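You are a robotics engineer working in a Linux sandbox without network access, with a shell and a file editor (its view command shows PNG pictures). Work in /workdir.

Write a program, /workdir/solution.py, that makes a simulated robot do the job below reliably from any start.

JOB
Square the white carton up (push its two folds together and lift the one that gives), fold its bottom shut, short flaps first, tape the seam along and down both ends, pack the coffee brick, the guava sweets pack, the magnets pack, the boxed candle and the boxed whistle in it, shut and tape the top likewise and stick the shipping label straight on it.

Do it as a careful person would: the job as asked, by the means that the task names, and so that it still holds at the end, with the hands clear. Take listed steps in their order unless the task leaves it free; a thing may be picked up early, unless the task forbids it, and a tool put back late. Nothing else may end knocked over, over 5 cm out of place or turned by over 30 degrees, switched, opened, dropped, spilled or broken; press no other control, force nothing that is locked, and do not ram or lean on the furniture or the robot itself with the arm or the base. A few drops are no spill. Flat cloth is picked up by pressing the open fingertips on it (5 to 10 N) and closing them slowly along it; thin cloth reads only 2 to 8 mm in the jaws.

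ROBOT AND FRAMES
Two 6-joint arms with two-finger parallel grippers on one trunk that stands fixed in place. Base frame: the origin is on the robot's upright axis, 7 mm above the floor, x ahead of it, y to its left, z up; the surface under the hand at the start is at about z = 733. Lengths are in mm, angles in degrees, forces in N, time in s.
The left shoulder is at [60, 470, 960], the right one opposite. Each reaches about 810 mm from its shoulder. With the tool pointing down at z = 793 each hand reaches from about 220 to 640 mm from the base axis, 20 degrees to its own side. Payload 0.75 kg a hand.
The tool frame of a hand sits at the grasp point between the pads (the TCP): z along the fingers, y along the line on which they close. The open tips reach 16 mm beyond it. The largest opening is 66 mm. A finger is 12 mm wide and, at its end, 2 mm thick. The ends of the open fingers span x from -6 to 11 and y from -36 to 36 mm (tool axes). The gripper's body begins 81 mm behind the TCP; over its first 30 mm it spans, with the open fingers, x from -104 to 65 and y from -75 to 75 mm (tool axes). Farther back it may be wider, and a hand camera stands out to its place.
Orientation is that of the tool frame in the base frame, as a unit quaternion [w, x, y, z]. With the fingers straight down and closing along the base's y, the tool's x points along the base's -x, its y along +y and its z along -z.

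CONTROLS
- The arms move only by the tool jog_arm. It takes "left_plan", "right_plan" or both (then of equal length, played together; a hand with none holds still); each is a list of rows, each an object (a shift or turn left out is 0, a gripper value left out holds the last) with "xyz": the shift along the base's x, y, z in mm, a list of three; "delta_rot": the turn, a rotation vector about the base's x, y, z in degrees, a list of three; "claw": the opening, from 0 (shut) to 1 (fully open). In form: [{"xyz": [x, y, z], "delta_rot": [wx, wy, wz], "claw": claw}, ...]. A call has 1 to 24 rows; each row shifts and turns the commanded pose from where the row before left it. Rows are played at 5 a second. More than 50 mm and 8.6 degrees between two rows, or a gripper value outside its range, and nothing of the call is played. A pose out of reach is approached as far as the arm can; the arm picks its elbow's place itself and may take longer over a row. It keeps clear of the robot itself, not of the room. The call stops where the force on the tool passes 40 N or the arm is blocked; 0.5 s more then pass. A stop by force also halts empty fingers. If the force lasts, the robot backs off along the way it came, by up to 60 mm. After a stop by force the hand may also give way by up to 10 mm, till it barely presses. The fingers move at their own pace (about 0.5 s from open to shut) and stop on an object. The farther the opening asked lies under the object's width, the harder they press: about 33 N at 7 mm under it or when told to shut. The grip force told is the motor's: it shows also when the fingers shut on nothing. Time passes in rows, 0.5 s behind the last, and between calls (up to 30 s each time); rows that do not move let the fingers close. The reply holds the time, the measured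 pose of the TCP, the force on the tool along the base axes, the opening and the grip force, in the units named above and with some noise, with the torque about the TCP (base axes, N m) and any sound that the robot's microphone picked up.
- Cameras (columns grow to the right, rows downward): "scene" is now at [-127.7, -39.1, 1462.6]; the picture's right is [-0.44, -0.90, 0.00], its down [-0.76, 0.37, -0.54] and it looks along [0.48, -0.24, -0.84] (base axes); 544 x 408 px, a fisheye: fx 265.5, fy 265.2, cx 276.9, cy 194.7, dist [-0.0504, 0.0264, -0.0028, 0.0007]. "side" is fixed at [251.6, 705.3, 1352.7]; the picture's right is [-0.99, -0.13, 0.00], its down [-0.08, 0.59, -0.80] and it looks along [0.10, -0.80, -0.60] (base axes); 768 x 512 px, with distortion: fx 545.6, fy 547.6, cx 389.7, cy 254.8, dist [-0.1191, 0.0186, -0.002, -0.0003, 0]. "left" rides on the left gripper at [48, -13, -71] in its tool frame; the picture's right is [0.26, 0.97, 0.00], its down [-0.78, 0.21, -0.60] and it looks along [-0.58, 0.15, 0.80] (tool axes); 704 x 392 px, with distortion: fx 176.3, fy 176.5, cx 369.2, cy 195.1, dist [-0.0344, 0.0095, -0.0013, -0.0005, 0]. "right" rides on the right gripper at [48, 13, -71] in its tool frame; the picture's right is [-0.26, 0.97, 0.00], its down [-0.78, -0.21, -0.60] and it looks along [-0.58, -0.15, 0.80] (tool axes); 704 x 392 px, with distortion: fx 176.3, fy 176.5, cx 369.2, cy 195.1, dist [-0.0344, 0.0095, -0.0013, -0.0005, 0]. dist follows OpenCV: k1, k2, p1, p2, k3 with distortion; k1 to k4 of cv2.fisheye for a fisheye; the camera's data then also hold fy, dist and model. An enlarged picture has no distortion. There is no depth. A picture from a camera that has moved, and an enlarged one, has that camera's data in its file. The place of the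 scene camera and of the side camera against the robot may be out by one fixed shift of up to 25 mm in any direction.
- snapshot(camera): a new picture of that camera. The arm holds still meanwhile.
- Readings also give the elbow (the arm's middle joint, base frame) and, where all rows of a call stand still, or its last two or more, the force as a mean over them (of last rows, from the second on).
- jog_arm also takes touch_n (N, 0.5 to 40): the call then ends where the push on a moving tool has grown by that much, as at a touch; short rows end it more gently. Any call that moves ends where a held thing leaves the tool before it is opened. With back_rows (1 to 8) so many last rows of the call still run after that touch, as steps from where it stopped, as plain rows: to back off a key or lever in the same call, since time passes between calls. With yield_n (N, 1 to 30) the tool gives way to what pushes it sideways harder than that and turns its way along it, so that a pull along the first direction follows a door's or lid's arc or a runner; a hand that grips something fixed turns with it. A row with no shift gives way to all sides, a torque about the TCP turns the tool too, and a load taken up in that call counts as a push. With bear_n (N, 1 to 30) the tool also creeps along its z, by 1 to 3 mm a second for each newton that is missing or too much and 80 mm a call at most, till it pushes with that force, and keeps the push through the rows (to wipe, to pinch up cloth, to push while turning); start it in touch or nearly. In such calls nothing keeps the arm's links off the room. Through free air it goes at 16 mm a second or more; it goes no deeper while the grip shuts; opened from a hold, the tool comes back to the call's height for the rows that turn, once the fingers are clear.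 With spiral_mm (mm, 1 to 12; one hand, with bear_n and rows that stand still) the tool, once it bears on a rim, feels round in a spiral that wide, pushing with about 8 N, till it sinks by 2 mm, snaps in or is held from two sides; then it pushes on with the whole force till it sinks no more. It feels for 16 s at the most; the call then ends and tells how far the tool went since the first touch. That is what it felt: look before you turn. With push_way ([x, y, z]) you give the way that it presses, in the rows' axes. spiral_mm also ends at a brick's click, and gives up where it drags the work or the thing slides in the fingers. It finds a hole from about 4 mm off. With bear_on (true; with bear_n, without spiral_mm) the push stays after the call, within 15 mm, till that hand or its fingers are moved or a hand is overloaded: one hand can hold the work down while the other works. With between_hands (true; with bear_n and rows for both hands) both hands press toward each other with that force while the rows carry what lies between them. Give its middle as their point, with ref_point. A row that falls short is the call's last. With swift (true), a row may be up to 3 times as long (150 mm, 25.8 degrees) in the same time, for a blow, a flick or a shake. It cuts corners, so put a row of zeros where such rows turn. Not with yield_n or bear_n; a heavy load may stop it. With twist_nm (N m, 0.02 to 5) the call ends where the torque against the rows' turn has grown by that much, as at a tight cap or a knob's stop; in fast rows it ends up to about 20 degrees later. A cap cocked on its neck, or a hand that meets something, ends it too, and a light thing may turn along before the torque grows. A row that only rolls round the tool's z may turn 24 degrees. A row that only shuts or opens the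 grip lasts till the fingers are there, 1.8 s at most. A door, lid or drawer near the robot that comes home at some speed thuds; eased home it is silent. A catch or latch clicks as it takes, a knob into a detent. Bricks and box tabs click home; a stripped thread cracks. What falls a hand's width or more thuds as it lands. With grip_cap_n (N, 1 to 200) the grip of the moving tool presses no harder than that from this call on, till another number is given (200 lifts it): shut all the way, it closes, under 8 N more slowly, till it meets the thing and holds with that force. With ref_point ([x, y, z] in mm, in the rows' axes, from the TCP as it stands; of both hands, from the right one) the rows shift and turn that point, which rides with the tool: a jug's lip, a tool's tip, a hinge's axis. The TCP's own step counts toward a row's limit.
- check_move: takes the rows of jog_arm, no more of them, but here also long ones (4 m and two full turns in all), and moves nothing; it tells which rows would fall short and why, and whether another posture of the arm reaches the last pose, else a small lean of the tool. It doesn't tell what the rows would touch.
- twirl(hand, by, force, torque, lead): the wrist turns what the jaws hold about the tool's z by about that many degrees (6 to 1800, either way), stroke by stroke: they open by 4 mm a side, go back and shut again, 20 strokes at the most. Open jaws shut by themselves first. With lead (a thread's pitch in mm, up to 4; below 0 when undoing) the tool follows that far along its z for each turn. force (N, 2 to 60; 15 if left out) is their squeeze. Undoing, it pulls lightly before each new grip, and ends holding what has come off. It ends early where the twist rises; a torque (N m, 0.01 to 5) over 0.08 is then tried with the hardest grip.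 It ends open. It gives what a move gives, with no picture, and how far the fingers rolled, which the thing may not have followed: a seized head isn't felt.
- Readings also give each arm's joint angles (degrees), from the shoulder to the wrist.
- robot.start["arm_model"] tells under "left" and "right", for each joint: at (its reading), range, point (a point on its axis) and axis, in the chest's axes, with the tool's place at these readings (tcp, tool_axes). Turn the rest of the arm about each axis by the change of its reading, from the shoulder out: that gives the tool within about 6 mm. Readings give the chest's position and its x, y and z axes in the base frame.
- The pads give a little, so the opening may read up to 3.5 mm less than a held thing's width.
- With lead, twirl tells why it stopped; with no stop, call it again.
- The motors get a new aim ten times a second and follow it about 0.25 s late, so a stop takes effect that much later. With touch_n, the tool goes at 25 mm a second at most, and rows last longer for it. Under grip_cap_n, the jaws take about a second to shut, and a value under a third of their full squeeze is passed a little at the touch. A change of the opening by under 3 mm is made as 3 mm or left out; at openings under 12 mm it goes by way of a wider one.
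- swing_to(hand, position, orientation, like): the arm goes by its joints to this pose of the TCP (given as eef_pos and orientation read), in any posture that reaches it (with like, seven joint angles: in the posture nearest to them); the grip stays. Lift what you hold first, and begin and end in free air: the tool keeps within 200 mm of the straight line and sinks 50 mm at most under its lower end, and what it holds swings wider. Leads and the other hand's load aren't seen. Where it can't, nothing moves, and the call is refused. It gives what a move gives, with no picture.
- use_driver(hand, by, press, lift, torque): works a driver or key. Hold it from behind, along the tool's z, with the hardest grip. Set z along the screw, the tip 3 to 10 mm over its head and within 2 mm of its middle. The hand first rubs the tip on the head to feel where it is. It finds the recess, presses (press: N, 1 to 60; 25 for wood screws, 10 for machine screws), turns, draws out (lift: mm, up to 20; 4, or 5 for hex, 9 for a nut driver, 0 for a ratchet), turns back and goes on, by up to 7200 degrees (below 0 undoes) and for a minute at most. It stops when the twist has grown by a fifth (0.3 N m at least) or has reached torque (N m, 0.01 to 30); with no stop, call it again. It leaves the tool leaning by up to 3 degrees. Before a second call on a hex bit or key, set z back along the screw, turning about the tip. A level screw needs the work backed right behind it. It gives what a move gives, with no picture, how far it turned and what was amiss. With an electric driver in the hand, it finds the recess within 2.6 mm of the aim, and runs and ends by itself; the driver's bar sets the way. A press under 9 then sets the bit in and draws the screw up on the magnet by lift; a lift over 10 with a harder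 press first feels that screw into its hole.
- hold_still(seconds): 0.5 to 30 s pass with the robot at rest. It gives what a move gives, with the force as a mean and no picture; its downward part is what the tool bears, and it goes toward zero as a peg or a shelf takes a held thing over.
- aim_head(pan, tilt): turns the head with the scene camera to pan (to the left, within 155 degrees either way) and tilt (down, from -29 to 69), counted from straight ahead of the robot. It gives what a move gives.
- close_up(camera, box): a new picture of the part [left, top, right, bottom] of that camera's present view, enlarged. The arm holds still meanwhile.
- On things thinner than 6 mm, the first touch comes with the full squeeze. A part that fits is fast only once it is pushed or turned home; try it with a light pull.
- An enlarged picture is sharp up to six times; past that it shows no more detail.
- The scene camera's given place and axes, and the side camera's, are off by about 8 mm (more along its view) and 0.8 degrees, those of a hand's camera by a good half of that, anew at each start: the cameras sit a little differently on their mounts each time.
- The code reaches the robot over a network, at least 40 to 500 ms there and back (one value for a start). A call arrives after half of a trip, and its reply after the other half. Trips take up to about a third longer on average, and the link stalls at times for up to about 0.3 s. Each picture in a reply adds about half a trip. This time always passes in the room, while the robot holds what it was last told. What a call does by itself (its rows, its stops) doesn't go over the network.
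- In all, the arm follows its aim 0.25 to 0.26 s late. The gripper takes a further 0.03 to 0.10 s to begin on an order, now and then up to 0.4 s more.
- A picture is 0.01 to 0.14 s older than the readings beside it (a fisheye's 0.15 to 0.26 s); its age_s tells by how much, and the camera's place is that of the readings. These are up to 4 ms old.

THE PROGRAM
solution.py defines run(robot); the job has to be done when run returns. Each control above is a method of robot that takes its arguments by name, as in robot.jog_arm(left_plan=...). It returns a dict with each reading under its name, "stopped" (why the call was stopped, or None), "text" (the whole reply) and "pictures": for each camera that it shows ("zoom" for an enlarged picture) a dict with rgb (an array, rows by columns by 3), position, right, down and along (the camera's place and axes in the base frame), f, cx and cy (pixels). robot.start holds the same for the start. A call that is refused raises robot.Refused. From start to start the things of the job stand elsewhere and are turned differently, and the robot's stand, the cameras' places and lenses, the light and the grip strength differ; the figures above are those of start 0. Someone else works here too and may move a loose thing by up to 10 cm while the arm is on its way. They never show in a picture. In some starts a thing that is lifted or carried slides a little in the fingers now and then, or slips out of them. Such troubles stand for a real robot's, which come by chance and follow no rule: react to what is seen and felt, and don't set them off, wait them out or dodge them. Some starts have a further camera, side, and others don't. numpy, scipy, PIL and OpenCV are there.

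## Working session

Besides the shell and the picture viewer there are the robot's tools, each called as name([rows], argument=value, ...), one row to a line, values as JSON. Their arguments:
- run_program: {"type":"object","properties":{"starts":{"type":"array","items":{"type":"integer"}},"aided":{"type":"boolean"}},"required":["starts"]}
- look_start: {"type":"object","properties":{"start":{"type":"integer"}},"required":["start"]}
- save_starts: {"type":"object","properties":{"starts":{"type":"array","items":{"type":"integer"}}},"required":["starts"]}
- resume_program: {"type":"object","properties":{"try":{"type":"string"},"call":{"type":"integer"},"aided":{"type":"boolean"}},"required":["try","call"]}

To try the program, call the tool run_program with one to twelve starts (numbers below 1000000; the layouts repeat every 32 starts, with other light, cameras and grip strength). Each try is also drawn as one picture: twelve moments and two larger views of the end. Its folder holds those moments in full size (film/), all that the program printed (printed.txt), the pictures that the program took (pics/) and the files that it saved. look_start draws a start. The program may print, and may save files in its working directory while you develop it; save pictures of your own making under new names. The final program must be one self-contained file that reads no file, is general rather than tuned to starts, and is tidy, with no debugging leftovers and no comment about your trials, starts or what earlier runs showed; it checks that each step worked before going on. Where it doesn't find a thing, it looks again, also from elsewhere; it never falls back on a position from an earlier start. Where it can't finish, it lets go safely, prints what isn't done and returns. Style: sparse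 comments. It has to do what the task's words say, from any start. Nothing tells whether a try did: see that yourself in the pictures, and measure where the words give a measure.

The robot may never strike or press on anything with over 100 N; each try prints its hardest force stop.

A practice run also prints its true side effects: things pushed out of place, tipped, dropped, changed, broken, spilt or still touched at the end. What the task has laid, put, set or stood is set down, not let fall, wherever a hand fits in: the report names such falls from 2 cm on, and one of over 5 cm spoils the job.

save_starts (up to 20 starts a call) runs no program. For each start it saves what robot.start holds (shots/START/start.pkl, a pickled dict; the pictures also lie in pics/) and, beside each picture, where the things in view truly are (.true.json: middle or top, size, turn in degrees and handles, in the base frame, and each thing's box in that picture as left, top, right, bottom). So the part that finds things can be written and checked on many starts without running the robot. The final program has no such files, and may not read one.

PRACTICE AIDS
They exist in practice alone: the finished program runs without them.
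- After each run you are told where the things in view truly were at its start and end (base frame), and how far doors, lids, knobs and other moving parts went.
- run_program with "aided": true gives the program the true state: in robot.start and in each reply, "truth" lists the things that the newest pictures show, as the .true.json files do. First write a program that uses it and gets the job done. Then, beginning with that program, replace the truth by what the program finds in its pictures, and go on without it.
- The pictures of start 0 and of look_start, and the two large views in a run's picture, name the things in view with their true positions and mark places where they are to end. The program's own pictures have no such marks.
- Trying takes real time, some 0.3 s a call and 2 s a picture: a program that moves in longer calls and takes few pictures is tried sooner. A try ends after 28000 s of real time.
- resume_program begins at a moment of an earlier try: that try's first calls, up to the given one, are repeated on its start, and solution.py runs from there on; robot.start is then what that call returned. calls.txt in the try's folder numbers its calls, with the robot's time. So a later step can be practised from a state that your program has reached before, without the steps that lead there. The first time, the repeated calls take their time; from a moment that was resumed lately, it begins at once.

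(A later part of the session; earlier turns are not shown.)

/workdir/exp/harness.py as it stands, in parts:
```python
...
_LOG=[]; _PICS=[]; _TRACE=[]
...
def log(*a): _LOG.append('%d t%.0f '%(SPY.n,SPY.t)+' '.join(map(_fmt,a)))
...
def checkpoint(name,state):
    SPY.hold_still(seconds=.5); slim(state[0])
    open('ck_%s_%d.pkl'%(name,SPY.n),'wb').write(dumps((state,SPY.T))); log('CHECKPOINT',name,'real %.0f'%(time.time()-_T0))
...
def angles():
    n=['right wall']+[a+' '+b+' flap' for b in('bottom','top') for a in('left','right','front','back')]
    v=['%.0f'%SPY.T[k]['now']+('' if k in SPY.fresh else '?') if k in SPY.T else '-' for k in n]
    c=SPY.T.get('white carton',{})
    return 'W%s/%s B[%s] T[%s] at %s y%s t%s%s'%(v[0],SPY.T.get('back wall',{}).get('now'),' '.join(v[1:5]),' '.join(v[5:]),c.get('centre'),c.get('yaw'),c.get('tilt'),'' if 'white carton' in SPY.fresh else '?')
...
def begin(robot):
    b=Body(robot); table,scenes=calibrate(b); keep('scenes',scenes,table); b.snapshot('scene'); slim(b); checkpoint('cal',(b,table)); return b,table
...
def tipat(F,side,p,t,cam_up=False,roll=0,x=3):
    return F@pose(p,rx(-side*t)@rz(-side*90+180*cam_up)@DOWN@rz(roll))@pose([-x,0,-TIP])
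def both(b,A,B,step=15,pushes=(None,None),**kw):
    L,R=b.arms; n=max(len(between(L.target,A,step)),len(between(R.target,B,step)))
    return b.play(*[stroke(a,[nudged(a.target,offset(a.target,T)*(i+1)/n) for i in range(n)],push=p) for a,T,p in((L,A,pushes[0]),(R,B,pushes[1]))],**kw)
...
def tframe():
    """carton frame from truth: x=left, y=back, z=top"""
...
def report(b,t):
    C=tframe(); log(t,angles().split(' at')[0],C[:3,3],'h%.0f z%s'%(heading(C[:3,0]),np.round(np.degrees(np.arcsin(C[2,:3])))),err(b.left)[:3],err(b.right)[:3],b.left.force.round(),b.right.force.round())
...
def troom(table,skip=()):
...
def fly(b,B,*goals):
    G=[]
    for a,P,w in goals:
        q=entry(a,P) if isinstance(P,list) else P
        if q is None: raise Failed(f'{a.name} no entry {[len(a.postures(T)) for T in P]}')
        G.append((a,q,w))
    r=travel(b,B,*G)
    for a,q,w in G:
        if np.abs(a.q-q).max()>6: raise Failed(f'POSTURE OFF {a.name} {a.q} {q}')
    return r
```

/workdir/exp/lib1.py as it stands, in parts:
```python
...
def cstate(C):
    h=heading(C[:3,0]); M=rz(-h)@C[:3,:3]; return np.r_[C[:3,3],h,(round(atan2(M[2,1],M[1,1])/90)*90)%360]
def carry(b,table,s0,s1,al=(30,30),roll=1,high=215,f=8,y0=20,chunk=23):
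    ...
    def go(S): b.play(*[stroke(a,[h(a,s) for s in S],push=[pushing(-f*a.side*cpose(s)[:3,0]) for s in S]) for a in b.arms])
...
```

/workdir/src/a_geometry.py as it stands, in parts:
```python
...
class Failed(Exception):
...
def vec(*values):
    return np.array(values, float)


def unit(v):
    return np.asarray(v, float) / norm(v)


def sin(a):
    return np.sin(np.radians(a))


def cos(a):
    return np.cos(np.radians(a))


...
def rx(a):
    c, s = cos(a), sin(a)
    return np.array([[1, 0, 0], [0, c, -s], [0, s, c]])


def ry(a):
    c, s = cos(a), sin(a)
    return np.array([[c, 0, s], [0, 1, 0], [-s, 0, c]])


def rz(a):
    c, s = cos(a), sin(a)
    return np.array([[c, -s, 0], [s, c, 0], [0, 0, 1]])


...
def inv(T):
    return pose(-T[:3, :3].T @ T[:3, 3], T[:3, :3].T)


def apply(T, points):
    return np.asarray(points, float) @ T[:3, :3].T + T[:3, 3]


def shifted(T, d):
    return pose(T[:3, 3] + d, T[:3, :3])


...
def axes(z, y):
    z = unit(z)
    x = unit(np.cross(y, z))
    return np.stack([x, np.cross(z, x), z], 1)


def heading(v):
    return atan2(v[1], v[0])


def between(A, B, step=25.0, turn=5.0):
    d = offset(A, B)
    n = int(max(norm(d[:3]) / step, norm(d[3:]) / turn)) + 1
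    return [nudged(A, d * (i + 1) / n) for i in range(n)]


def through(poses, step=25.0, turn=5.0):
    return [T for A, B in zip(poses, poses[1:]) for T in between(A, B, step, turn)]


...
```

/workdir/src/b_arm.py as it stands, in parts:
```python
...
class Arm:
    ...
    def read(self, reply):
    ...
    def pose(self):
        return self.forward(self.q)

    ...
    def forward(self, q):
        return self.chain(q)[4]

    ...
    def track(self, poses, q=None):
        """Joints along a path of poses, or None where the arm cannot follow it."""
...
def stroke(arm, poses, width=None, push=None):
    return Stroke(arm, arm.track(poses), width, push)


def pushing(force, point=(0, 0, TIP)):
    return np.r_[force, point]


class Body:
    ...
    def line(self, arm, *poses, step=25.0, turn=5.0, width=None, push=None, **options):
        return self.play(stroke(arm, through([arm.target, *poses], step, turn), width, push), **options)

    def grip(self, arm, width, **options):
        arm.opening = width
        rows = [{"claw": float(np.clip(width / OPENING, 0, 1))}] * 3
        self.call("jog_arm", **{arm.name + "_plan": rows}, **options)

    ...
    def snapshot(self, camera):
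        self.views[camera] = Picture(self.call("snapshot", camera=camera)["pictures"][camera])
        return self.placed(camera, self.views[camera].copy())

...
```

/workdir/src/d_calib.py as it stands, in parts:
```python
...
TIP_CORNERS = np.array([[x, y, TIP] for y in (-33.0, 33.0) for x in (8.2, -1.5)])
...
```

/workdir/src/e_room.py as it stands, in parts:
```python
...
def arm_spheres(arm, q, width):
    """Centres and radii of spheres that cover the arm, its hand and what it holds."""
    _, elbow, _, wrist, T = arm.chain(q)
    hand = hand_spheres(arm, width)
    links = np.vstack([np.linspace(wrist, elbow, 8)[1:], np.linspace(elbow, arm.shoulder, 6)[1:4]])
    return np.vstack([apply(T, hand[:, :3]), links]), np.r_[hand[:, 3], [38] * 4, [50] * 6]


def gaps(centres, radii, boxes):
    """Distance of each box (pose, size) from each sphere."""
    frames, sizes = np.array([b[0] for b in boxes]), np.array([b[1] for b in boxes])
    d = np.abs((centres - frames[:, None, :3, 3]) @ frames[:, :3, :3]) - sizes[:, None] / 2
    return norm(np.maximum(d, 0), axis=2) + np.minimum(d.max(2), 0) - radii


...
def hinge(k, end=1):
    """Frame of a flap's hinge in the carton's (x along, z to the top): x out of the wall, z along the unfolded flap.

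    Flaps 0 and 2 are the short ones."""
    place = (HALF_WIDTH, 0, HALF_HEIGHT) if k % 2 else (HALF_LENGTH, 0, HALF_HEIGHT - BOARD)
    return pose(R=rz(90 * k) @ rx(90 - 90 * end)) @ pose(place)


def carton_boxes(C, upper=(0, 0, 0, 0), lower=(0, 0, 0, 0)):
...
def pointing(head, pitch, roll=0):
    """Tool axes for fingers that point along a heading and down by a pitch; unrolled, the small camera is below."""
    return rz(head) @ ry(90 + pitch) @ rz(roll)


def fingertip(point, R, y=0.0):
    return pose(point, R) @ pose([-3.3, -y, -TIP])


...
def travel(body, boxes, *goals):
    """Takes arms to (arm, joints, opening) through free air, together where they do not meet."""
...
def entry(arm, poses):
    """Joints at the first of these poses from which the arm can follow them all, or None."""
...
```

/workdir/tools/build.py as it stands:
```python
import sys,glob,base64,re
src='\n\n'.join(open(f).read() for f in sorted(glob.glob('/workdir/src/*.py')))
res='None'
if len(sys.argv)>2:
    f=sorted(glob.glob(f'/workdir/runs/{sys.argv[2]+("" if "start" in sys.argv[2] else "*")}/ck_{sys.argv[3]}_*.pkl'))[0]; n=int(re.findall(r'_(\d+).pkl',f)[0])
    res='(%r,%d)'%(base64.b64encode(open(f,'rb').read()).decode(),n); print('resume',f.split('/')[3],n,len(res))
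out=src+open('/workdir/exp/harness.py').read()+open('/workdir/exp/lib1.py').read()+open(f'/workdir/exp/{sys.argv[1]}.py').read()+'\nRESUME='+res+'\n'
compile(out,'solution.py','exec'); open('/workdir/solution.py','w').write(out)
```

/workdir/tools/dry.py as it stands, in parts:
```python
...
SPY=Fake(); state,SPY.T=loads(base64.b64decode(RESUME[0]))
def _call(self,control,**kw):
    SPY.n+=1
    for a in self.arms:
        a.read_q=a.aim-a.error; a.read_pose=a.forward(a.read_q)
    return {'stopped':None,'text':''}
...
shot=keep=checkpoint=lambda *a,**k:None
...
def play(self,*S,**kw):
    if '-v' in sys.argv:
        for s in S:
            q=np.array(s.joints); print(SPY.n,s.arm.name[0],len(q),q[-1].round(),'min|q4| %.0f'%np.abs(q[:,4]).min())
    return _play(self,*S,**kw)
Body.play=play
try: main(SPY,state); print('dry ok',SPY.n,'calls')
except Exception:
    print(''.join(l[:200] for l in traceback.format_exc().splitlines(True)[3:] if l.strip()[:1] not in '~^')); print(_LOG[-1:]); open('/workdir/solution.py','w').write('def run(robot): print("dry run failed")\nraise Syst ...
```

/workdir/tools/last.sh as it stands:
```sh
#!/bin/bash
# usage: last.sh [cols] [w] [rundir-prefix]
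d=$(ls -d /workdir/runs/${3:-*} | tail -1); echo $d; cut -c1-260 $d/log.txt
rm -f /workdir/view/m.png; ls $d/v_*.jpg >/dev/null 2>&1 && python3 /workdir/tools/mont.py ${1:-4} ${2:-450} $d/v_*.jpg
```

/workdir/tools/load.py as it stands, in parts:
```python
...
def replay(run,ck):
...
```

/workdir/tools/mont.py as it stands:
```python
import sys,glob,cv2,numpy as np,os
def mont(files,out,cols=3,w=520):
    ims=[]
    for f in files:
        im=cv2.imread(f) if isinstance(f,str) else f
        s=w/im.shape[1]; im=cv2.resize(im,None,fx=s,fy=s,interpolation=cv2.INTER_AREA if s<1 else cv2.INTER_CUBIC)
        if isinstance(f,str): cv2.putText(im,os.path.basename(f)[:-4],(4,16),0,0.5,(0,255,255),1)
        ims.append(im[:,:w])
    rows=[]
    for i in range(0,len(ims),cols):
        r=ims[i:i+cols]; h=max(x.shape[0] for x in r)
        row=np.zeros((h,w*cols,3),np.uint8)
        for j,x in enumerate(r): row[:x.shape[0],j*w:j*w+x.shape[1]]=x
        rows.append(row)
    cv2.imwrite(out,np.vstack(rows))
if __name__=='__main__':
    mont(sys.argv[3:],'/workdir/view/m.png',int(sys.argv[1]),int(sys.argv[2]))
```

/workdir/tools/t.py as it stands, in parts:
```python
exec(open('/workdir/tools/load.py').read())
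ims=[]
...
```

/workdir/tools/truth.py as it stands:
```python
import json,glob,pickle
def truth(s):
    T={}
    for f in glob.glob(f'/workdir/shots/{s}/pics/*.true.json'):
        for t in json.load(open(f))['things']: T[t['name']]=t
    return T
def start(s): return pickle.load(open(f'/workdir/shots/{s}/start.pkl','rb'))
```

resume_program(try="032_start1", call=94, aided=true)

```text
start 1: the program ran to its end; ended at 195 s after 7 calls; force stops 0; side effects: order carton right is still touched; order carton left is still touched; picture: runs/038_start1/film.png
truly, at the start (base frame, mm): white carton middle [433.0, -7.0, 745.0], turned -100.0 degrees; coffee brick middle [365.0, 309.0, 761.0], turned -56.0 degrees; white carton inside top [389.0, 1.0, 831.0], turned -100.0 degrees; guava sweets pack middle [524.0, 325.0, 758.0], turned 149.0 degrees; magnets pack middle [521.0, 165.0, 755.0], turned 177.0 degrees; boxed candle middle [633.0, 269.0, 762.0], turned 73.0 degrees; boxed whistle middle [641.0, 83.0, 760.0], turned -138.0 degrees; shipping label middle [708.0, -240.0, 818.0], turned -105.0 degrees; white carton back bottom flap middle [311.0, -158.0, 754.0], turned to 0.0 degrees (shut 90.0, open 0.0); white carton left bottom flap middle [350.0, 43.0, 752.0], turned to 0.0 degrees (shut 90.0, open 0.0); white carton right bottom flap middle [309.0, -193.0, 748.0], turned to -0.0 degrees (shut 90.0, open 0.0); white carton left wall middle [438.0, 28.0, 752.0], turned to 2.0 degrees (shut 90.0, open 0.0); white carton front bottom flap middle [340.0, 9.0, 745.0], turned to 0.0 degrees (shut 90.0, open 0.0); white carton back wall middle [404.0, -174.0, 754.0], turned to 178.0 degrees (shut 90.0, open 0.0); white carton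 right wall middle [398.0, -209.0, 748.0], turned to 2.0 degrees (shut 90.0, open 0.0); white carton left top flap middle [527.0, 13.0, 752.0], turned to 0.0 degrees (shut 90.0, open 0.0)
truly, at the end (base frame, mm): white carton middle [467.0, -58.0, 879.0], turned -58.0 degrees; coffee brick middle [363.0, 320.0, 761.0], turned -57.0 degrees; white carton inside top [541.0, -13.0, 924.0], turned -58.0 degrees; guava sweets pack middle [524.0, 325.0, 758.0], turned 149.0 degrees; magnets pack middle [519.0, 182.0, 755.0], turned 173.0 degrees; boxed candle middle [633.0, 269.0, 762.0], turned 73.0 degrees; boxed whistle middle [662.0, 82.0, 760.0], turned -129.0 degrees; shipping label middle [708.0, -240.0, 818.0], turned -105.0 degrees; white carton left wall middle [488.0, 66.0, 879.0], turned to 71.7 degrees (shut 90.0, open 0.0); white carton left bottom flap middle [496.0, 35.0, 955.0], turned to 47.5 degrees (shut 90.0, open 0.0); white carton right wall middle [615.0, -142.0, 879.0], turned to 71.7 degrees (shut 90.0, open 0.0); white carton right bottom flap middle [615.0, -142.0, 969.0], turned to -0.0 degrees (shut 90.0, open 0.0); white carton left top flap middle [488.0, 66.0, 789.0], turned to 0.0 degrees (shut 90.0, open 0.0); white carton front bottom flap middle [456.0, -65.0, 971.0], turned to -17.3 degrees (shut 90.0, open 0.0); white carton right top flap middle [615.0, -142.0, 789.0], turned to 0.0 degrees (shut 90.0, open 0.0); white carton front top flap middle [468.0, -58.0, 786.0], turned to 0.9 degrees (shut 90.0, open 0.0)
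truly, parts that move: white carton back bottom flap turns from 90 (shut) to 0 (open) degrees: 0 at the start, -1.2 to 0 on the way, -1.1 at the end; white carton left bottom flap turns from 90 (shut) to 0 (open) degrees: 0 at the start, 0 to 47.7 on the way, 47.5 at the end; white carton right bottom flap turns from 90 (shut) to 0 (open) degrees: -0 at the start, -0 to -0 on the way, -0 at the end; white carton left wall turns from 90 (shut) to 0 (open) degrees: 2 at the start, 2 to 89.6 on the way, 71.7 at the end; white carton front bottom flap turns from 90 (shut) to 0 (open) degrees: 0 at the start, -17.3 to 0 on the way, -17.3 at the end; white carton back wall turns from 90 (shut) to 0 (open) degrees: 178 at the start, 90.4 to 178 on the way, 106.3 at the end; white carton right wall turns from 90 (shut) to 0 (open) degrees: 2 at the start, 2 to 89.6 on the way, 71.7 at the end; white carton left top flap turns from 90 (shut) to 0 (open) degrees: 0 at the start, 0 to 0 on the way, 0 at the end
<run_path>.Failed: lost
```

```bash
cd /workdir && tools/last.sh 3 500
```

```text
/workdir/runs/038_start1
99 t192 touch W81/98.6 B[47 -0 -6? -1] T[0 0 1? 0?] [557.  -42.8 879.3] h108 z[ -0.  -0. -90.] [ 0.5  0.8 -0.2] [ 3.5 -2.2  3.1] [-6.  4.  2.] [-8. -5.  2.]
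100 t193 squeeze W74/106.3 B[48 -0 -6? -1] T[0 0 1? 0?] [553.5 -42.9 879.3] h116 z[ -0.  -0. -90.] [-0.9 -3.9  1.6] [3.1 1.3 3.2] [-7. 11.  0.] [ 4. -8.  2.]
101 t195 0 W72/ [ 73.  16. -23.  -0.   0.  18.] [141. -35. -23.] [ -92. -111.  -20.] [-1.  6.  3.] [-9.  7.  3.]
101 t195 
 line 905, in main|carry(b,table,cstate(tframe()),s1,high=160,y0=0,chunk=8)|
 line 898, in carry|if SPY.fresh and norm(d)>50: raise Failed('lost')|<run_path>.Failed: lost
101 t195 END real 13
```

View /workdir/view/m.png

```text
The path /workdir/view/m.png does not exist. Please provide a valid path.
```

```bash
cd /workdir && for e in 9 10 12; do echo "--- e$e"; cat exp/e$e.py; done; cut -c1-200 runs/017*/log.txt | head -30; cut -c1-200 runs/020*/log.txt | head -20
```

```text
--- e9
def main(robot,st):
    b,table=st or begin(robot)
    L,R=b.arms
    b.snapshot('scene')
    c=SPY.T['white carton']; F=pose([*c['centre'][:2],table],rz(c['yaw']+90)); mid=apply(F,[0,0,80])
    def rep(t): log(t,angles().split(' B')[0],SPY.T['white carton']['centre'],err(L)[:3],err(R)[:3],L.force,R.force)
    lp=lambda y,z,t: tipat(F,1,[0,y,z],t,x=-1.5); rp=lambda y,z,t: tipat(F,-1,[0,y,z],t,x=-1.5)
    goto(b,(L,lp(130,70,15)),(R,rp(-305,70,25)),width=66)
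    both(b,lp(130,14,15),rp(-305,16,25),10); rep('down')
    both(b,lp(130,-1,15),rp(-305,0,25),4,learn=False); rep('touch')
    z=[apply(a.pose,TIP_CORNERS)[:,2].min() for a in b.arms]; log(z,table)
    F[2,3]=z[1]
    b.line(R,rp(-305,9,25),step=3); rep('up')
    def arc(a): return rp(-120-172*cos(a),3.5+172*sin(a),np.interp(a,[2,30,90],[25,35,55]))
    def push(a): return pushing(F[:3,:3]@unit([0,240+170*cos(a),-170*sin(a)])*6)
    def go(a0,a1,*more):
        A=np.linspace(a0,a1,6)[1:]; b.play(stroke(R,[arc(t) for t in A],push=[push(t) for t in A]),*more,learn=False); rep(a1)
    b.line(R,rp(-283,9,25),step=4,learn=False); rep('pushed')
    y=apply(inv(F)@L.pose,[-1.5,0,16])[1]; F=F@pose([0,y-122,0]); log(y,apply(inv(F)@R.pose,[-1.5,0,16]))
    a0=2
    for a in (8,14,22,35,50,65): go(a0,a); a0=a
    go(65,88,stroke(L,between(L.target,lp(124,8,45))))
    shot(b,'a90','side',mid,400)
    checkpoint('sq',(b,table,F))
    b.line(R,shifted(R.target,F[:3,:3]@vec(0,-25,10)),step=6); rep('off')
    b.line(R,shifted(R.target,F[:3,:3]@vec(0,-70,10)),step=10); b.snapshot('scene'); rep('released')
    SPY.hold_still(seconds=8); rep('later')
    shot(b,'rel','side',mid,400)
--- e10
def main(robot,st):
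    b,table,F=st
    L,R=b.arms; mid=apply(F,[0,0,80])
    b.snapshot('scene')
    def rep(t): log(t,angles(),err(L)[:3],err(R)[:3],L.force,R.force)
    lp=lambda y,z,t: tipat(F,1,[0,y,z],t,x=-1.5); rp=lambda y,z,t: tipat(F,-1,[0,y,z],t,x=-1.5)
    b.play(stroke(R,[rp(-120-174*cos(t),3.5+174*sin(t),55) for t in np.linspace(88,30,12)]),learn=False)
    both(b,lp(135,20,25),shifted(R.target,F[:3,:3]@vec(0,-40,40))); b.line(L,lp(127,5,25)); rep('free')
    def v(a,back=0):
        s=25; d=s*cos(a/2)-4*sin(a/2)-back
        return tipat(F,-1,[0,-120-170*cos(a)+d*cos(a/2),4+170*sin(a)-d*sin(a/2)],90-a/2,roll=90)
    w=lambda a: 2*(25*sin(a/2)+4*cos(a/2))
    a=SPY.T['right wall']['now']
    goto(b,(R,v(a,45)),width=36); b.line(R,v(a),step=10); rep('straddle'); log(R.q)
    A=np.linspace(a,91,16)
    b.play(stroke(R,[v(t) for t in A],width=[max(36,w(t)) for t in A]),stroke(L,[lp(126,6,t) for t in np.linspace(25,50,16)]),learn=False); rep('square')
    b.play(stroke(R,[v(91)]*3,push=[pushing(F[:3,:3]@vec(0,2,-k)) for k in(4,8,12)])); rep('press')
    shot(b,'press','scene',mid,500)
    b.line(L,lp(145,30,50),lp(200,90,50)); rep('left off')
    checkpoint('hold',(b,table,F))
    c=SPY.T['white carton']; F=pose([*c['centre'][:2],F[2,3]],rz(c['yaw']+90))
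    def fl(a,off=0): # left bottom flap, hinge x=-50.5,y=120
        return F@pose([-50.5,120,89],rz(a))@pose([-55,4+off,0],rz(-a*.6))@pose(R=axes([0,-1,-.35],X))@pose([-3,0,-TIP])
    goto(b,(L,fl(0,25)),width=0); log(L.q)
    for a in (45,90,120):
        b.play(stroke(L,[fl(t) for t in np.linspace(0,a,a//6)]),learn=False); b.snapshot('scene'); rep('fold %d'%a); shot(b,'f%d'%a,'left')
        b.play(stroke(L,[fl(t,5) for t in np.linspace(a,0,a//6)]),learn=False); shot(b,'r%d'%a,'left'); rep('back')
--- e12
def main(robot,st):
    b,table,F=st; table=F[2,3]
    L,R=b.arms; mid=apply(F,[0,0,80])
    b.snapshot('scene'); rep=lambda t:report(b,t)
    def v(a,back=0):
        s=25; d=s*cos(a/2)-4*sin(a/2)-back
        return tipat(F,-1,[0,-120-170*cos(a)+d*cos(a/2),4+170*sin(a)-d*sin(a/2)],90-a/2,roll=90)
    def fl(arm,a,off,h1,pitch,roll,dz):
        p=apply(C@hinge(1-arm.side,-1)@pose(R=ry(-a)),[2+off,0,72])+dz*Z
        return fingertip(p,pointing(heading(C[:3,2])-arm.side*(h1+(95-a)/95*25),pitch,roll*arm.side))
    def fold(arm,*par):
        f=lambda a,off=0:fl(arm,a,off,*par)
        enter(b,(arm,[shifted(f(0,75),150*Z),f(0,25),f(45),f(95)]),width=0); b.line(arm,f(0,25)); a0=0
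        for a in (45,70,85,100):
            b.play(stroke(arm,[f(t) for t in np.linspace(a0,a,(a-a0)//4)]),learn=False); a0=a; rep('fold %d'%a)
        shot(b,'f','scene',mid,500)
        b.play(stroke(arm,[f(t,8) for t in np.linspace(a,0,14)]),learn=False); rep('back'); b.line(arm,f(0,40),shifted(f(0,75),150*Z))
    C=tframe(); rep('start')
    b.line(L,shifted(L.target,vec(0,40,100))); fold(L,35,3,-30,-15)
    b.grip(R,66); b.line(R,v(90,30),v(80,80),step=10); b.snapshot('scene'); rep('released'); SPY.hold_still(seconds=5); rep('later')
    shot(b,'one','scene',mid,500)
    checkpoint('one',(b,table))
38 t76 down W2/178.0 [433.0, -7.0, 745.0] [-1.5  0.4  2.3] [-0.4 -1.2  2.2] [ 1.4 -0.9  2.1] [ 1.9 -0.3  2. ]
39 t78 touch W2/178.0 [433.0, -7.0, 745.0] [-0.6  0.4  4. ] [1.7 0.3 5.8] [-5.1  5.3 10.6] [-8.8 -7.5 20. ]
39 t78 [np.float64(741.5320875718864), np.float64(742.7742650198113)] 741.13
40 t79 up W2/178.0 [433.0, -7.0, 745.0] [-0.7  0.4  4.1] [1.3 0.5 1.2] [-6.6  8.4 15.4] [ 4.6  0.  -4. ]
41 t81 pushed W2/178.0 [435.0, 0.0, 745.0] [-0.1 -0.1  4.5] [-2.  -1.6 -0.2] [-3.1  3.9 11.2] [-4.3 -3.7  1.3]
41 t81 129.80 [  -1.8 -292.8    8.8]
42 t83 8 W2/178.0 [436.0, 2.0, 750.0] [2.1 2.3 4.4] [-1.3  1.3 -0.1] [-2.2  7.1 11.9] [ 3.6 -2.6 -5.9]
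43 t85 14 W2/178.0 [437.0, 3.0, 755.0] [2.5 2.6 4.6] [-1.4  0.  -0.6] [-2.4  7.8 12.7] [ 4.6 -3.9 -4.6]
44 t86 22 W2/177.8 [438.0, 6.0, 761.0] [4.  4.3 4.6] [-1.6 -2.5 -2.2] [-2.5  8.7 13. ] [-2.  -7.2 -4.7]
45 t88 35 W33/147.4 [438.0, 4.0, 747.0] [4.1 4.3 4.6] [-1.1  1.  -1.5] [-3.3  7.3 12.7] [-0.8 -4.4 -3.8]
46 t90 50 W50/130.4 [438.0, 3.0, 746.0] [4.1 4.3 4.6] [-1.2  2.1  0.8] [-1.9  7.5 12. ] [ 0.6 -3.4 -2.9]
47 t92 65 W62/117.7 [438.0, 4.0, 745.0] [5.2 5.5 4.6] [ 0.2 -5.  -3.8] [-3.3 12.   9.9] [ -8.5 -16.4   2.3]
48 t94 88 W92/88.0 [436.0, 2.0, 750.0] [3.2 0.2 3.6] [-0.6  2.   2.2] [ 1.9 -0.5  3.9] [-3.5 -5.2  4.5]
50 t95 CHECKPOINT sq real 35
51 t97 off W34/146.0 [437.0, 0.0, 745.0] [ 2.9 -0.   3.7] [ 0.3  0.4 -0.9] [ 2.3 -1.5  4.1] [ 5.3  2.9 -3.6]
53 t99 released W28/152.0 [437.0, 0.0, 745.0] [ 2.8 -0.   3.7] [ 0.1 -0.6  1.2] [ 0.8 -1.3  4.2] [ 5.5  2.1 -2.2]
54 t108 later W28/152.0 [437.0, 0.0, 745.0] [ 2.8 -0.   3.7] [ 0.1 -0.6  1.2] [ 0.8 -1.3  4.2] [ 5.5  2.1 -2.2]
55 t108 END real 50
54 t101 free W28/152.0 B[0 -0? 0 0?] T[0 -0 0 0?] at [436.0, 2.0, 745.0] y-100.0 t0 [ 1.7 -1.3  3. ] [ 0.  -0.4  0.5] [-5.4  4.1  1.7] [ 4.9  1.  -4.5]
56 t106 straddle W28/152.0 B[0 0 0? 0] T[0 -0 0? 0] at [436.0, 2.0, 745.0] y-100.0 t0 [ 1.9 -1.4  2.9] [-0.6  0.6  0.8] [-6.3  3.5  2.6] [-2.9 -1.1  3.7]
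56 t106 [  3.9  36.8 129.4 100.1  73.4 -75.9]
57 t110 square W92/87.8 B[0 0 0? 0] T[0 -0 0? 0] at [436.0, -2.0, 745.0] y-101.0 t0 [ 1.5 -1.6  6.7] [ 0.8 -1.2  0.1] [-1.9  1.9  9.6] [-5.4 -4.7  1.5]
58 t111 press W93/87.1 B[0 0 0? 0] T[0 -0 0? 0] at [437.0, -2.0, 745.0] y-101.0 t0 [ 1.6 -1.7  6.6] [ 1.2  0.4 -1. ] [-0.3  0.5  9.3] [-2.6 -3.5 12.7]
60 t113 left off W93/87.0 B[0 0 0? 0] T[0 -0 0? 0] at [437.0, -2.0, 745.0] y-101.0 t0 [-2.6  1.9 -3.6] [ 1.   0.5 -0.9] [ 6.1 -2.7 -3.3] [-2.5 -3.4 11.7]
61 t114 CHECKPOINT hold real 23
62 t117 [  17.3   34.6  118.1   86.3   69.9 -151. ]
64 t119 fold 45 W93/87.0 B[47 0 0 -0] T[0? -0 0? 0] at [437.0, -2.0, 745.0] y-101.0 t0 [-2.6  1.1 -2.9] [ 1.   0.5 -0.9] [ 0.8  1.7 -5.4] [-2.5 -3.  12.3]
67 t121 back W93/87.0 B[21 0 0 -0] T[0? -0 0? 0] at [437.0, -2.0, 745.0] y-101.0 t0 [ 0.1 -0.6  0.7] [ 1.   0.5 -0.9] [-3.7  0.7  2.8] [-1.9 -2.6 11.5]
69 t125 fold 90 W93/87.1 B[68 0 0 -2] T[0? -0 0? 0] at [453.0, -7.0, 745.0] y-110.0 t0 [-2.4 -0.5 -2.8] [ 2.9 -0.9 -0.9] [-6.4  6.   2.6] [-0.7 -4.3 11.6]
72 t129 back W93/87.0 B[33 0 0 -1] T[0? -0 0? 0] at [454.0, -7.0, 745.0] y-111.0 t0 [ 0.4 -1.4  1. ] [ 2.8 -0.8 -0.9] [-5.2  0.6  2.6] [-1.  -2.1 11.5]
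72 t129 
 line 690, in main|b.play(stroke(L,[fl(t) for t in np.linspace(0,a,a//6)]),learn=False); b.snapshot('scene'); rep('fold %d'%a); s|
 line 269, in stroke|return Stroke(arm, arm.track(poses), width, push)|
 line 257, in __init__|raise Failed(f"the {arm.name} arm does not reach")|<run_path>.Failed: the left arm does not reach
72 t129 END real 45
```

```bash
cd /workdir && cat > exp/e17.py <<'E'
def main(robot,st):
    b,table=st
    L,R=b.arms
    b.snapshot('scene'); C=tframe()
    def h(a,al,off=0,y=35): return C@fingertip([a.side*(126+off),y,0],axes([-a.side*cos(al),0,sin(al)],a.side*Y))
    fly(b,troom(table),*[(a,[shifted(h(a,30,30),20*Z),h(a,30),h(a,0)],66) for a in b.arms])
    for al in(30,0):
        both(b,h(L,al,20),h(R,al,20)); both(b,h(L,al),h(R,al),5,learn=False); y0=35
        for y in(35,27,19,5):
            b.play(*[stroke(a,[h(a,al,0,u) for u in np.linspace(y0,y,4)],push=pushing(-6*a.side*C[:3,0])) for a in b.arms]); y0=y
            log(al,y,angles()[:4],*[apply(inv(tframe())@a.pose,[3.3,0,16]).round() for a in b.arms],*[(a.force@C[:3,:3]).round() for a in b.arms])
        both(b,h(L,al,20,y),h(R,al,20,y),5)
E
python3 tools/build.py e17 025 one && python3 tools/dry.py
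```

```text
resume 025_start1 79 27539
dry ok 18 calls
```

resume_program(try="025_start1", call=79, aided=true)

```text
start 1: the program ran to its end; ended at 188 s after 19 calls; force stops 0; side effects: order magnets is still touched; picture: runs/039_start1/film.png
truly, at the start (base frame, mm): white carton middle [433.0, -7.0, 745.0], turned -100.0 degrees; coffee brick middle [365.0, 309.0, 761.0], turned -56.0 degrees; white carton inside top [389.0, 1.0, 831.0], turned -100.0 degrees; guava sweets pack middle [524.0, 325.0, 758.0], turned 149.0 degrees; magnets pack middle [521.0, 165.0, 755.0], turned 177.0 degrees; boxed candle middle [633.0, 269.0, 762.0], turned 73.0 degrees; boxed whistle middle [641.0, 83.0, 760.0], turned -138.0 degrees; shipping label middle [708.0, -240.0, 818.0], turned -105.0 degrees; white carton back bottom flap middle [311.0, -158.0, 754.0], turned to 0.0 degrees (shut 90.0, open 0.0); white carton left bottom flap middle [350.0, 43.0, 752.0], turned to 0.0 degrees (shut 90.0, open 0.0); white carton right bottom flap middle [309.0, -193.0, 748.0], turned to -0.0 degrees (shut 90.0, open 0.0); white carton left wall middle [438.0, 28.0, 752.0], turned to 2.0 degrees (shut 90.0, open 0.0); white carton front bottom flap middle [340.0, 9.0, 745.0], turned to 0.0 degrees (shut 90.0, open 0.0); white carton back wall middle [404.0, -174.0, 754.0], turned to 178.0 degrees (shut 90.0, open 0.0); white carton right wall middle [398.0, -209.0, 748.0], turned to 2.0 degrees (shut 90.0, open 0.0); white carton left top flap middle [527.0, 13.0, 752.0], turned to 0.0 degrees (shut 90.0, open 0.0)
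truly, at the end (base frame, mm): white carton middle [457.0, -3.0, 745.0], turned -108.0 degrees; coffee brick middle [363.0, 320.0, 761.0], turned -57.0 degrees; guava sweets pack middle [524.0, 325.0, 758.0], turned 149.0 degrees; magnets pack middle [525.0, 197.0, 755.0], turned 172.0 degrees; boxed candle middle [633.0, 269.0, 762.0], turned 73.0 degrees; boxed whistle middle [657.0, 84.0, 760.0], turned -135.0 degrees; shipping label middle [708.0, -240.0, 818.0], turned -105.0 degrees; white carton left wall middle [494.0, 107.0, 832.0], turned to 85.7 degrees (shut 90.0, open 0.0); white carton right wall middle [418.0, -125.0, 832.0], turned to 85.7 degrees (shut 90.0, open 0.0); white carton right bottom flap middle [333.0, -97.0, 833.0], turned to 0.0 degrees (shut 90.0, open 0.0); white carton left bottom flap middle [412.0, 101.0, 831.0], turned to 46.8 degrees (shut 90.0, open 0.0); white carton left top flap middle [579.0, 79.0, 831.0], turned to 0.1 degrees (shut 90.0, open 0.0); white carton right top flap middle [504.0, -153.0, 831.0], turned to -0.0 degrees (shut 90.0, open 0.0); white carton back wall middle [455.0, -15.0, 918.0], turned to 94.3 degrees (shut 90.0, open 0.0); white carton back bottom flap middle [366.0, 14.0, 920.0], turned to -1.2 degrees (shut 90.0, open 0.0); white carton back top flap middle [544.0, -44.0, 917.0], turned to 0.0 degrees (shut 90.0, open 0.0)
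truly, parts that move: white carton back bottom flap turns from 90 (shut) to 0 (open) degrees: 0 at the start, -1.2 to 0 on the way, -1.2 at the end; white carton left bottom flap turns from 90 (shut) to 0 (open) degrees: 0 at the start, 0 to 46.9 on the way, 46.8 at the end; white carton right bottom flap turns from 90 (shut) to 0 (open) degrees: -0 at the start, -0 to -0 on the way, 0 at the end; white carton left wall turns from 90 (shut) to 0 (open) degrees: 2 at the start, 2 to 89.8 on the way, 85.7 at the end; white carton front bottom flap turns from 90 (shut) to 0 (open) degrees: 0 at the start, -1.3 to 0 on the way, -1.3 at the end; white carton back wall turns from 90 (shut) to 0 (open) degrees: 178 at the start, 90.2 to 178 on the way, 94.3 at the end; white carton right wall turns from 90 (shut) to 0 (open) degrees: 2 at the start, 2 to 89.8 on the way, 85.7 at the end; white carton left top flap turns from 90 (shut) to 0 (open) degrees: 0 at the start, 0 to 0.1 on the way, 0.1 at the end
```

```bash
cd /workdir && tools/last.sh 3 500
```

```text
/workdir/runs/039_start1
87 t169 30 35 W90/ [128.  34.   1.] [-128.   35.   -0.] [10.  1. -1.] [-11.   3.  -2.]
88 t171 30 27 W90/ [128.  33.   2.] [-128.   34.    0.] [13.  8. -7.] [-18.  11.  -4.]
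89 t172 30 19 W90/ [128.  27.   2.] [-128.   25.    1.] [11.  9. -6.] [-16.  11.  -3.]
90 t174 30 5 W90/ [128.  13.   2.] [-127.   11.    1.] [ 9.  8. -3.] [-12.   9.  -2.]
94 t181 0 35 W90/ [125.  37.  -4.] [-126.   36.   -2.] [8. 1. 2.] [-10.   4.  -2.]
95 t183 0 27 W90/ [125.  36.  -4.] [-125.   35.   -2.] [10. 11. -9.] [-14.  11.  -4.]
96 t184 0 19 W89/ [125.  28.  -4.] [-126.   27.   -2.] [ 11.  12. -10.] [-15.  11.  -3.]
97 t186 0 5 W89/ [125.  15.  -2.] [-126.   14.   -2.] [ 8.  9. -8.] [-9.  9. -3.]
98 t188 END real 40
```

```bash
cd /workdir && cat > /tmp/a.py <<'E'
exec(open('/workdir/tools/load.py').read())
np.set_printoptions(precision=0)
for n,k,b,kw in replay('038','032*/ck_up*'):
    T=SPY.T
    print(n,k,[T[w]['centre'][:2] if w in SPY.fresh else None for w in('left wall','right wall','white carton','back wall')],T['left wall']['now'],*[apply(a.pose,[3.3,y,16])[:2] for a in b.arms for y in(-34,34)])
E
python3 /tmp/a.py
```

```text
96 jog_arm [[536.0, 79.0], [576.0, -161.0], [469.0, -43.0], [643.0, -40.0]] 81.3 [497. 108.] [564. 119.] [ 613. -189.] [ 546. -200.]
97 jog_arm [[536.0, 79.0], [576.0, -161.0], [469.0, -43.0], [643.0, -40.0]] 81.3 [497. 108.] [564. 119.] [ 613. -189.] [ 546. -200.]
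98 jog_arm [[536.0, 79.0], [576.0, -161.0], [469.0, -43.0], [643.0, -40.0]] 81.3 [499.  98.] [566. 110.] [ 613. -180.] [ 546. -191.]
99 jog_arm [[520.0, 73.0], [594.0, -159.0], [471.0, -57.0], [643.0, -28.0]] 81.4 [502.  78.] [569.  90.] [ 614. -162.] [ 547. -173.]
100 jog_arm [[501.0, 67.0], [606.0, -153.0], [468.0, -58.0], [639.0, -28.0]] 73.7 [501.  74.] [568.  85.] [ 613. -158.] [ 546. -170.]
101 jog_arm [[488.0, 66.0], [615.0, -142.0], [467.0, -58.0], None] 71.7 [415.  56.] [481.  72.] [ 538. -166.] [ 472. -182.]
```

```bash
cd /workdir; cat tools/layouts.py tools/truth.py; python3 tools/layouts.py; ls shots | tr '\n' ' '
```

```text
exec(open('/workdir/tools/load.py').read())
def rect(c,yaw,x0,x1,y0,y1): return apply(pose([c[0],c[1],0],rz(yaw)),[[x0,y0,0],[x1,y0,0],[x1,y1,0],[x0,y1,0]])
k=.19
def px(P): return np.int32(np.c_[(560-P[:,1])*k,(860-P[:,0])*k])
ims=[]
for s in range(32):
    T=truth(s); im=np.full((int(760*k),int(1260*k),3),255,np.uint8)
    for x in range(200,900,200): cv2.polylines(im,[px(vec([x,-900],[x,900]))],0,(220,220,220))
    for y in range(-600,600,200): cv2.polylines(im,[px(vec([0,y],[900,y]))],0,(220,220,220) if y else (150,150,150))
    for n,t in T.items():
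        if n=='white carton': cv2.polylines(im,[px(rect(t['centre'],t['yaw']+90,-136,136,-294,124))],1,(0,0,0))
        elif n=='shipping label': cv2.fillPoly(im,[px(rect(t['centre'],t['yaw']+90,-32,88,-60,60))],(60,60,60)); cv2.polylines(im,[px(rect(t['centre'],t['yaw']+90,-57,57,-38,38))],1,(255,0,0))
        elif n=='red tape gun':
            for r in((-152,-20,-28,-6),(-18,90,-46,62),(90,153,-64,-27)): cv2.fillPoly(im,[px(rect(t['centre'],t['yaw'],*r))],(0,0,255))
        elif 'carton' not in n: a,b=t['size'][:2]; cv2.fillPoly(im,[px(rect(t['centre'],t['yaw'],-a/2,a/2,-b/2,b/2))],(0,160,0))
    cv2.putText(im,str(s),(2,12),0,.45,(0,0,0)); im[-1]=0; im[:,-1]=0; ims.append(im)
cv2.imwrite('/workdir/view/m.png',np.vstack([np.hstack(ims[i:i+8]) for i in range(0,32,8)]))
import json,glob,pickle
def truth(s):
    T={}
    for f in glob.glob(f'/workdir/shots/{s}/pics/*.true.json'):
        for t in json.load(open(f))['things']: T[t['name']]=t
    return T
def start(s): return pickle.load(open(f'/workdir/shots/{s}/start.pkl','rb'))
0 1 10 11 12 13 14 15 16 17 18 19 2 20 21 22 23 24 25 26 27 28 29 3 30 31 4 5 6 7 8 9 
```

View /workdir/view/m.png

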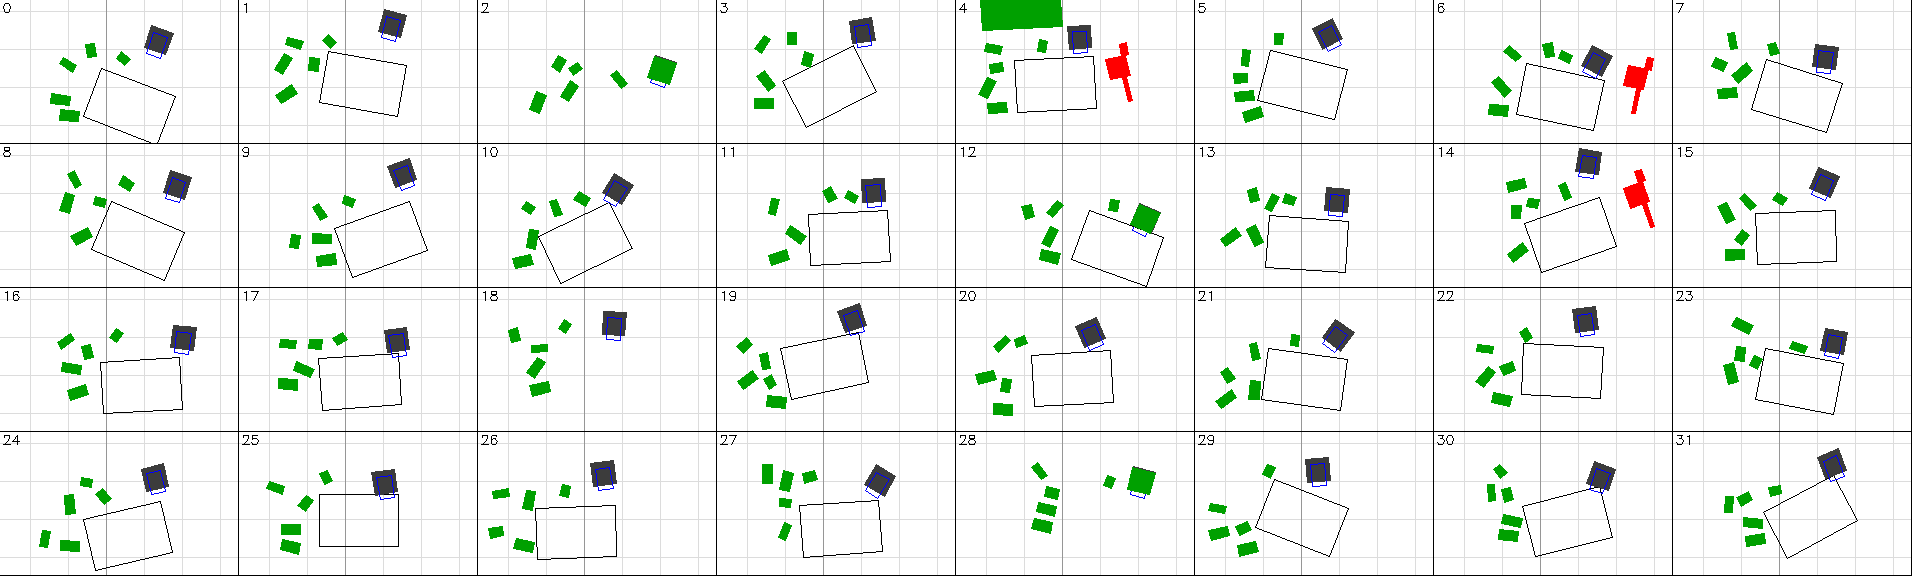

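```bash
cd /workdir && cat >> exp/lib1.py <<'E'
def choose(arm,options,boxes,width,cap=15):
    """options: list of (key,poses)"""
    best=None
    for i,(key,P) in enumerate(options):
        q=entry(arm,P)
        if q is None: continue
        Q=arm.track([P[0]]+through(P),q); g=min(gaps(*arm_spheres(arm,q,width),boxes).min() for q in Q[::2]+Q[-1:])
        s=min(g,cap)-.02*i-.3*max(0,25-np.abs(np.array(Q)[:,4]).min())
        if best is None or s>best[0]: best=(s,key,g)
    if best is None: raise Failed(f'{arm.name} no option')
    log('choose',arm.name,best[1],best[2]); return best[1]
def square(b,table):
    L,R=b.arms; rep=lambda t:report(b,t)
    c=SPY.T['white carton']; F=pose([*c['centre'][:2],table],rz(c['yaw']+90)); mid=apply(F,[0,0,80])
    lp=lambda y,z,t: tipat(F,1,[0,y,z],t,x=-1.5); rp=lambda y,z,t: tipat(F,-1,[0,y,z],t,x=-1.5)
    def arc(a): return rp(-120-172*cos(a),3.5+172*sin(a),np.interp(a,[2,30,90],[25,35,55]))
    fly(b,troom(table),(L,[lp(130,60,15),lp(130,0,15),lp(126,6,50)],66),(R,[rp(-305,60,25),arc(2),arc(30),arc(60)],66))
    both(b,lp(130,14,15),rp(-305,16,25),10)
    both(b,lp(130,-1,15),rp(-305,0,25),4,learn=False)
    z=[apply(a.pose,TIP_CORNERS)[:,2].min() for a in b.arms]; log(z[0],z[1],table,c['centre'][2]-2)
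    F[2,3]=table=z[1]
    b.line(R,rp(-305,9,25),step=3)
    def push(a): return pushing(F[:3,:3]@unit([0,240+170*cos(a),-170*sin(a)])*6)
    b.line(R,rp(-283,9,25),step=4,learn=False)
    y=apply(inv(F)@L.pose,[-1.5,0,16])[1]; F=F@pose([0,y-122,0])
    for A in(np.linspace(2,22,15),np.linspace(22,60,14)): b.play(stroke(R,[arc(t) for t in A],push=[push(t) for t in A]),learn=False); rep(A[-1])
    b.play(stroke(R,[rp(-120-174*cos(t),3.5+174*sin(t),45) for t in np.linspace(60,25,8)]),learn=False)
    both(b,lp(135,20,25),shifted(R.target,F[:3,:3]@vec(0,-40,20))); rep('free')
    c=SPY.T['white carton']; F=pose([*c['centre'][:2],table],rz(c['yaw']+90))
    b.line(L,lp(127,5,25))
    def v(a,back=0):
        s=25; d=s*cos(a/2)-4*sin(a/2)-back
        return tipat(F,-1,[0,-120-170*cos(a)+d*cos(a/2),4+170*sin(a)-d*sin(a/2)],90-a/2,roll=90)
    w=lambda a: 2*(25*sin(a/2)+4*cos(a/2))
    a=max(SPY.T['right wall']['now'],20)
    fly(b,troom(table),(R,[v(a,45),v(a),v(50),v(70),v(90)],36)); b.line(R,v(a),step=10); rep('straddle')
    A=np.linspace(a,88.5,16)
    b.play(stroke(R,[v(t) for t in A],width=[max(36,w(t)) for t in A]),stroke(L,[lp(126,6,t) for t in np.linspace(25,50,16)]),learn=False); rep('square')
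    b.play(stroke(R,[v(88.5)]*3,push=[pushing(F[:3,:3]@vec(0,1,-k)) for k in(4,8,12)])); rep('press')
    b.line(L,lp(145,30,50),lp(190,90,50)); C=tframe() if SPY.fresh else F@pose([0,0,89],rz(90)@rx(90))
    def fl(a,off,h1,pitch,roll,dz):
        p=apply(C@hinge(0,-1)@pose(R=ry(-a)),[2+off,0,72])+dz*Z
        return fingertip(p,pointing(heading(C[:3,2])-(h1+(95-a)/95*(80-h1)/2),pitch,roll))
    P=lambda par:[fl(0,40,*par),fl(0,0,*par),fl(30,0,*par),fl(60,0,*par),fl(100,0,*par)]
    B=troom(table,['carton'])+[x for i,x in enumerate(carton_boxes(C)) if i!=2]
    par=choose(L,[(p,P(p)) for p in itertools.product((50,40,60),(3,10),(-30,-60,-90,30,60,90),(0,20,35))],B,0)
    fly(b,troom(table,['carton'])+carton_boxes(C),(L,P(par),0)); a0=0
    b.line(L,fl(0,10,*par))
    for a in (70,85,100):
        b.play(stroke(L,[fl(t,0,*par) for t in np.linspace(a0,a,(a-a0)//4)]),learn=False); a0=a; rep('fold %d'%a)
    shot(b,'f','scene',mid,500)
    b.play(stroke(L,[fl(t,8,*par) for t in np.linspace(a,0,14)]+[fl(0,25,*par),fl(0,40,*par)]),learn=False); rep('back')
    b.grip(R,66); b.line(R,v(90,30),v(88,60),step=10); b.snapshot('scene'); rep('released')
    return table,C
E
cat > exp/e18.py <<'E'
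def main(robot,st):
    b,table=st or begin(robot)
    b.snapshot('scene')
    table,C=square(b,table)
    checkpoint('one',(b,table))
    s1=vec(385,-70,table+137,108,180)
    carry(b,table,cstate(tframe() if SPY.fresh else C),s1,chunk=6,y0=30)
    shot(b,'c','scene',s1[:3],600)
    checkpoint('up',(b,table))
E
python3 tools/build.py e18 009_start4 cal && python3 tools/dry.py && python3 tools/build.py e18
cat > tools/multi.sh <<'E'
#!/bin/bash
# usage: multi.sh n [cols] [w] [grep]
D=$(ls -d /workdir/runs/* | tail -$1)
for d in $D; do echo "== $d"; grep -E "${4:-.}" $d/log.txt | cut -c1-${W:-200}; done
rm -f /workdir/view/m.png; F=$(for d in $D; do ls $d/v_*${P}*.jpg 2>/dev/null; done); [ -n "$F" ] && python3 /workdir/tools/mont.py ${2:-4} ${3:-450} $F
E
chmod +x tools/multi.sh
```

```text
resume 009_start4 34 27195
  File "solution.py", line 957, in main
    table,C=square(b,table)
  File "solution.py", line 935, in square
    fly(b,troom(table),(R,[v(a,45),v(a),v(50),v(70),v(90)],36)); b.line(R,v(a),step=10); rep('straddle')
  File "solution.py", line 875, in fly
    r=travel(b,B,*G)
  File "solution.py", line 729, in travel
    raise Failed("no free way for the " + " and ".join(g[0].name for g in goals) + " arm")
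Failed: no free way for the right arm

['9 t0 free W2?/178.0 B[0? -0? 0? 0?] T[0? -0? 0? -] [416.2  37.  755.4] h93 z[ 1. 89. -0.] [0. 0. 0.] [0. 0. 0.] [ 1. -1. -3.] [ 0.  1. -3.]']
```

```bash
cd /workdir && python3 - <<'E'
s=open('exp/harness.py').read()
s=s.replace("    r=travel(b,B,*G)\n","""    for a,q,w in G:
        g=gaps(*arm_spheres(a,q,max(w or 0,a.width)),B); i=np.unravel_index(g.argmin(),g.shape)
        if g.min()<5: log('TIGHT',a.name,g.min(),'box',B[i[0]][1],'sphere',i[1],q)
    r=travel(b,B,*G)
""")
open('exp/harness.py','w').write(s)
s=open('tools/dry.py').read()
s=s.replace("a.read_pose=a.forward(a.read_q)","a.read_pose=a.forward(a.read_q); a.width=a.opening").replace("print(_LOG[-1:])","print(_LOG[-2:])").replace("print('dry ok',SPY.n,'calls')","print('dry ok',SPY.n,'calls',*[l for l in _LOG if 'TIGHT' in l or 'choose' in l],sep='\\n ')")
open('tools/dry.py','w').write(s)
E
python3 tools/build.py e18 009_start4 cal && python3 tools/dry.py | tail -1
```

```text
resume 009_start4 34 27195
['9 t0 free W2?/178.0 B[0? -0? 0? 0?] T[0? -0? 0? -] [416.2  37.  755.4] h93 z[ 1. 89. -0.] [0. 0. 0.] [0. 0. 0.] [ 1. -1. -3.] [ 0.  1. -3.]', '10 t0 TIGHT right -37.09 box [307. 125.  58.] sphere 32 [ 11.8  47.6 107.1  93.7  77.2 -64.3]']
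```

```bash
cd /workdir && python3 - <<'E'
s=open('exp/lib1.py').read()
a=s.index("    for A in(np.linspace(2,22,15)"); z=s.index("    b.line(L,lp(145,30,50)")
s=s[:a]+'''    def go(a0,a1,n,*more):
        A=np.linspace(a0,a1,n); b.play(stroke(R,[arc(t) for t in A],push=[push(t) for t in A]),*more,learn=False); rep(a1)
    go(2,22,15); go(22,60,14); go(60,80,10,stroke(L,between(L.target,lp(126,6,45),25,3))); go(80,88,6); shot(b,'s','right')
'''+s[z:]
s=s.replace("def push(a): return pushing(F[:3,:3]@unit([0,240+170*cos(a),-170*sin(a)])*6)","def push(a): k=np.clip((a-45)/30,0,1); return pushing(F[:3,:3]@(unit([0,240+170*cos(a),-170*sin(a)])*6*(1-k)+k*vec(0,10*cos(a)+1,-10*sin(a))))")
s=s.replace("b.grip(R,66); b.line(R,v(90,30),v(88,60),step=10);","b.line(R,shifted(arc(88),F[:3,:3]@vec(0,-30,30)),step=10);").replace("arc(30),arc(60)]","arc(30),arc(60),arc(88)]")
open('exp/lib1.py','w').write(s)
E
python3 tools/build.py e18 009_start4 cal && python3 tools/dry.py && python3 tools/build.py e18
```

```text
resume 009_start4 34 27195
dry ok
 37
 calls
 10 t0 choose left (50, 10, 60, 20) 1.17
 20 t0 TIGHT right -8.67 box [  4. 178. 101.] sphere 13 [ 44.4  39.2 115.8 -20.4 -66.4 -81.6]
```

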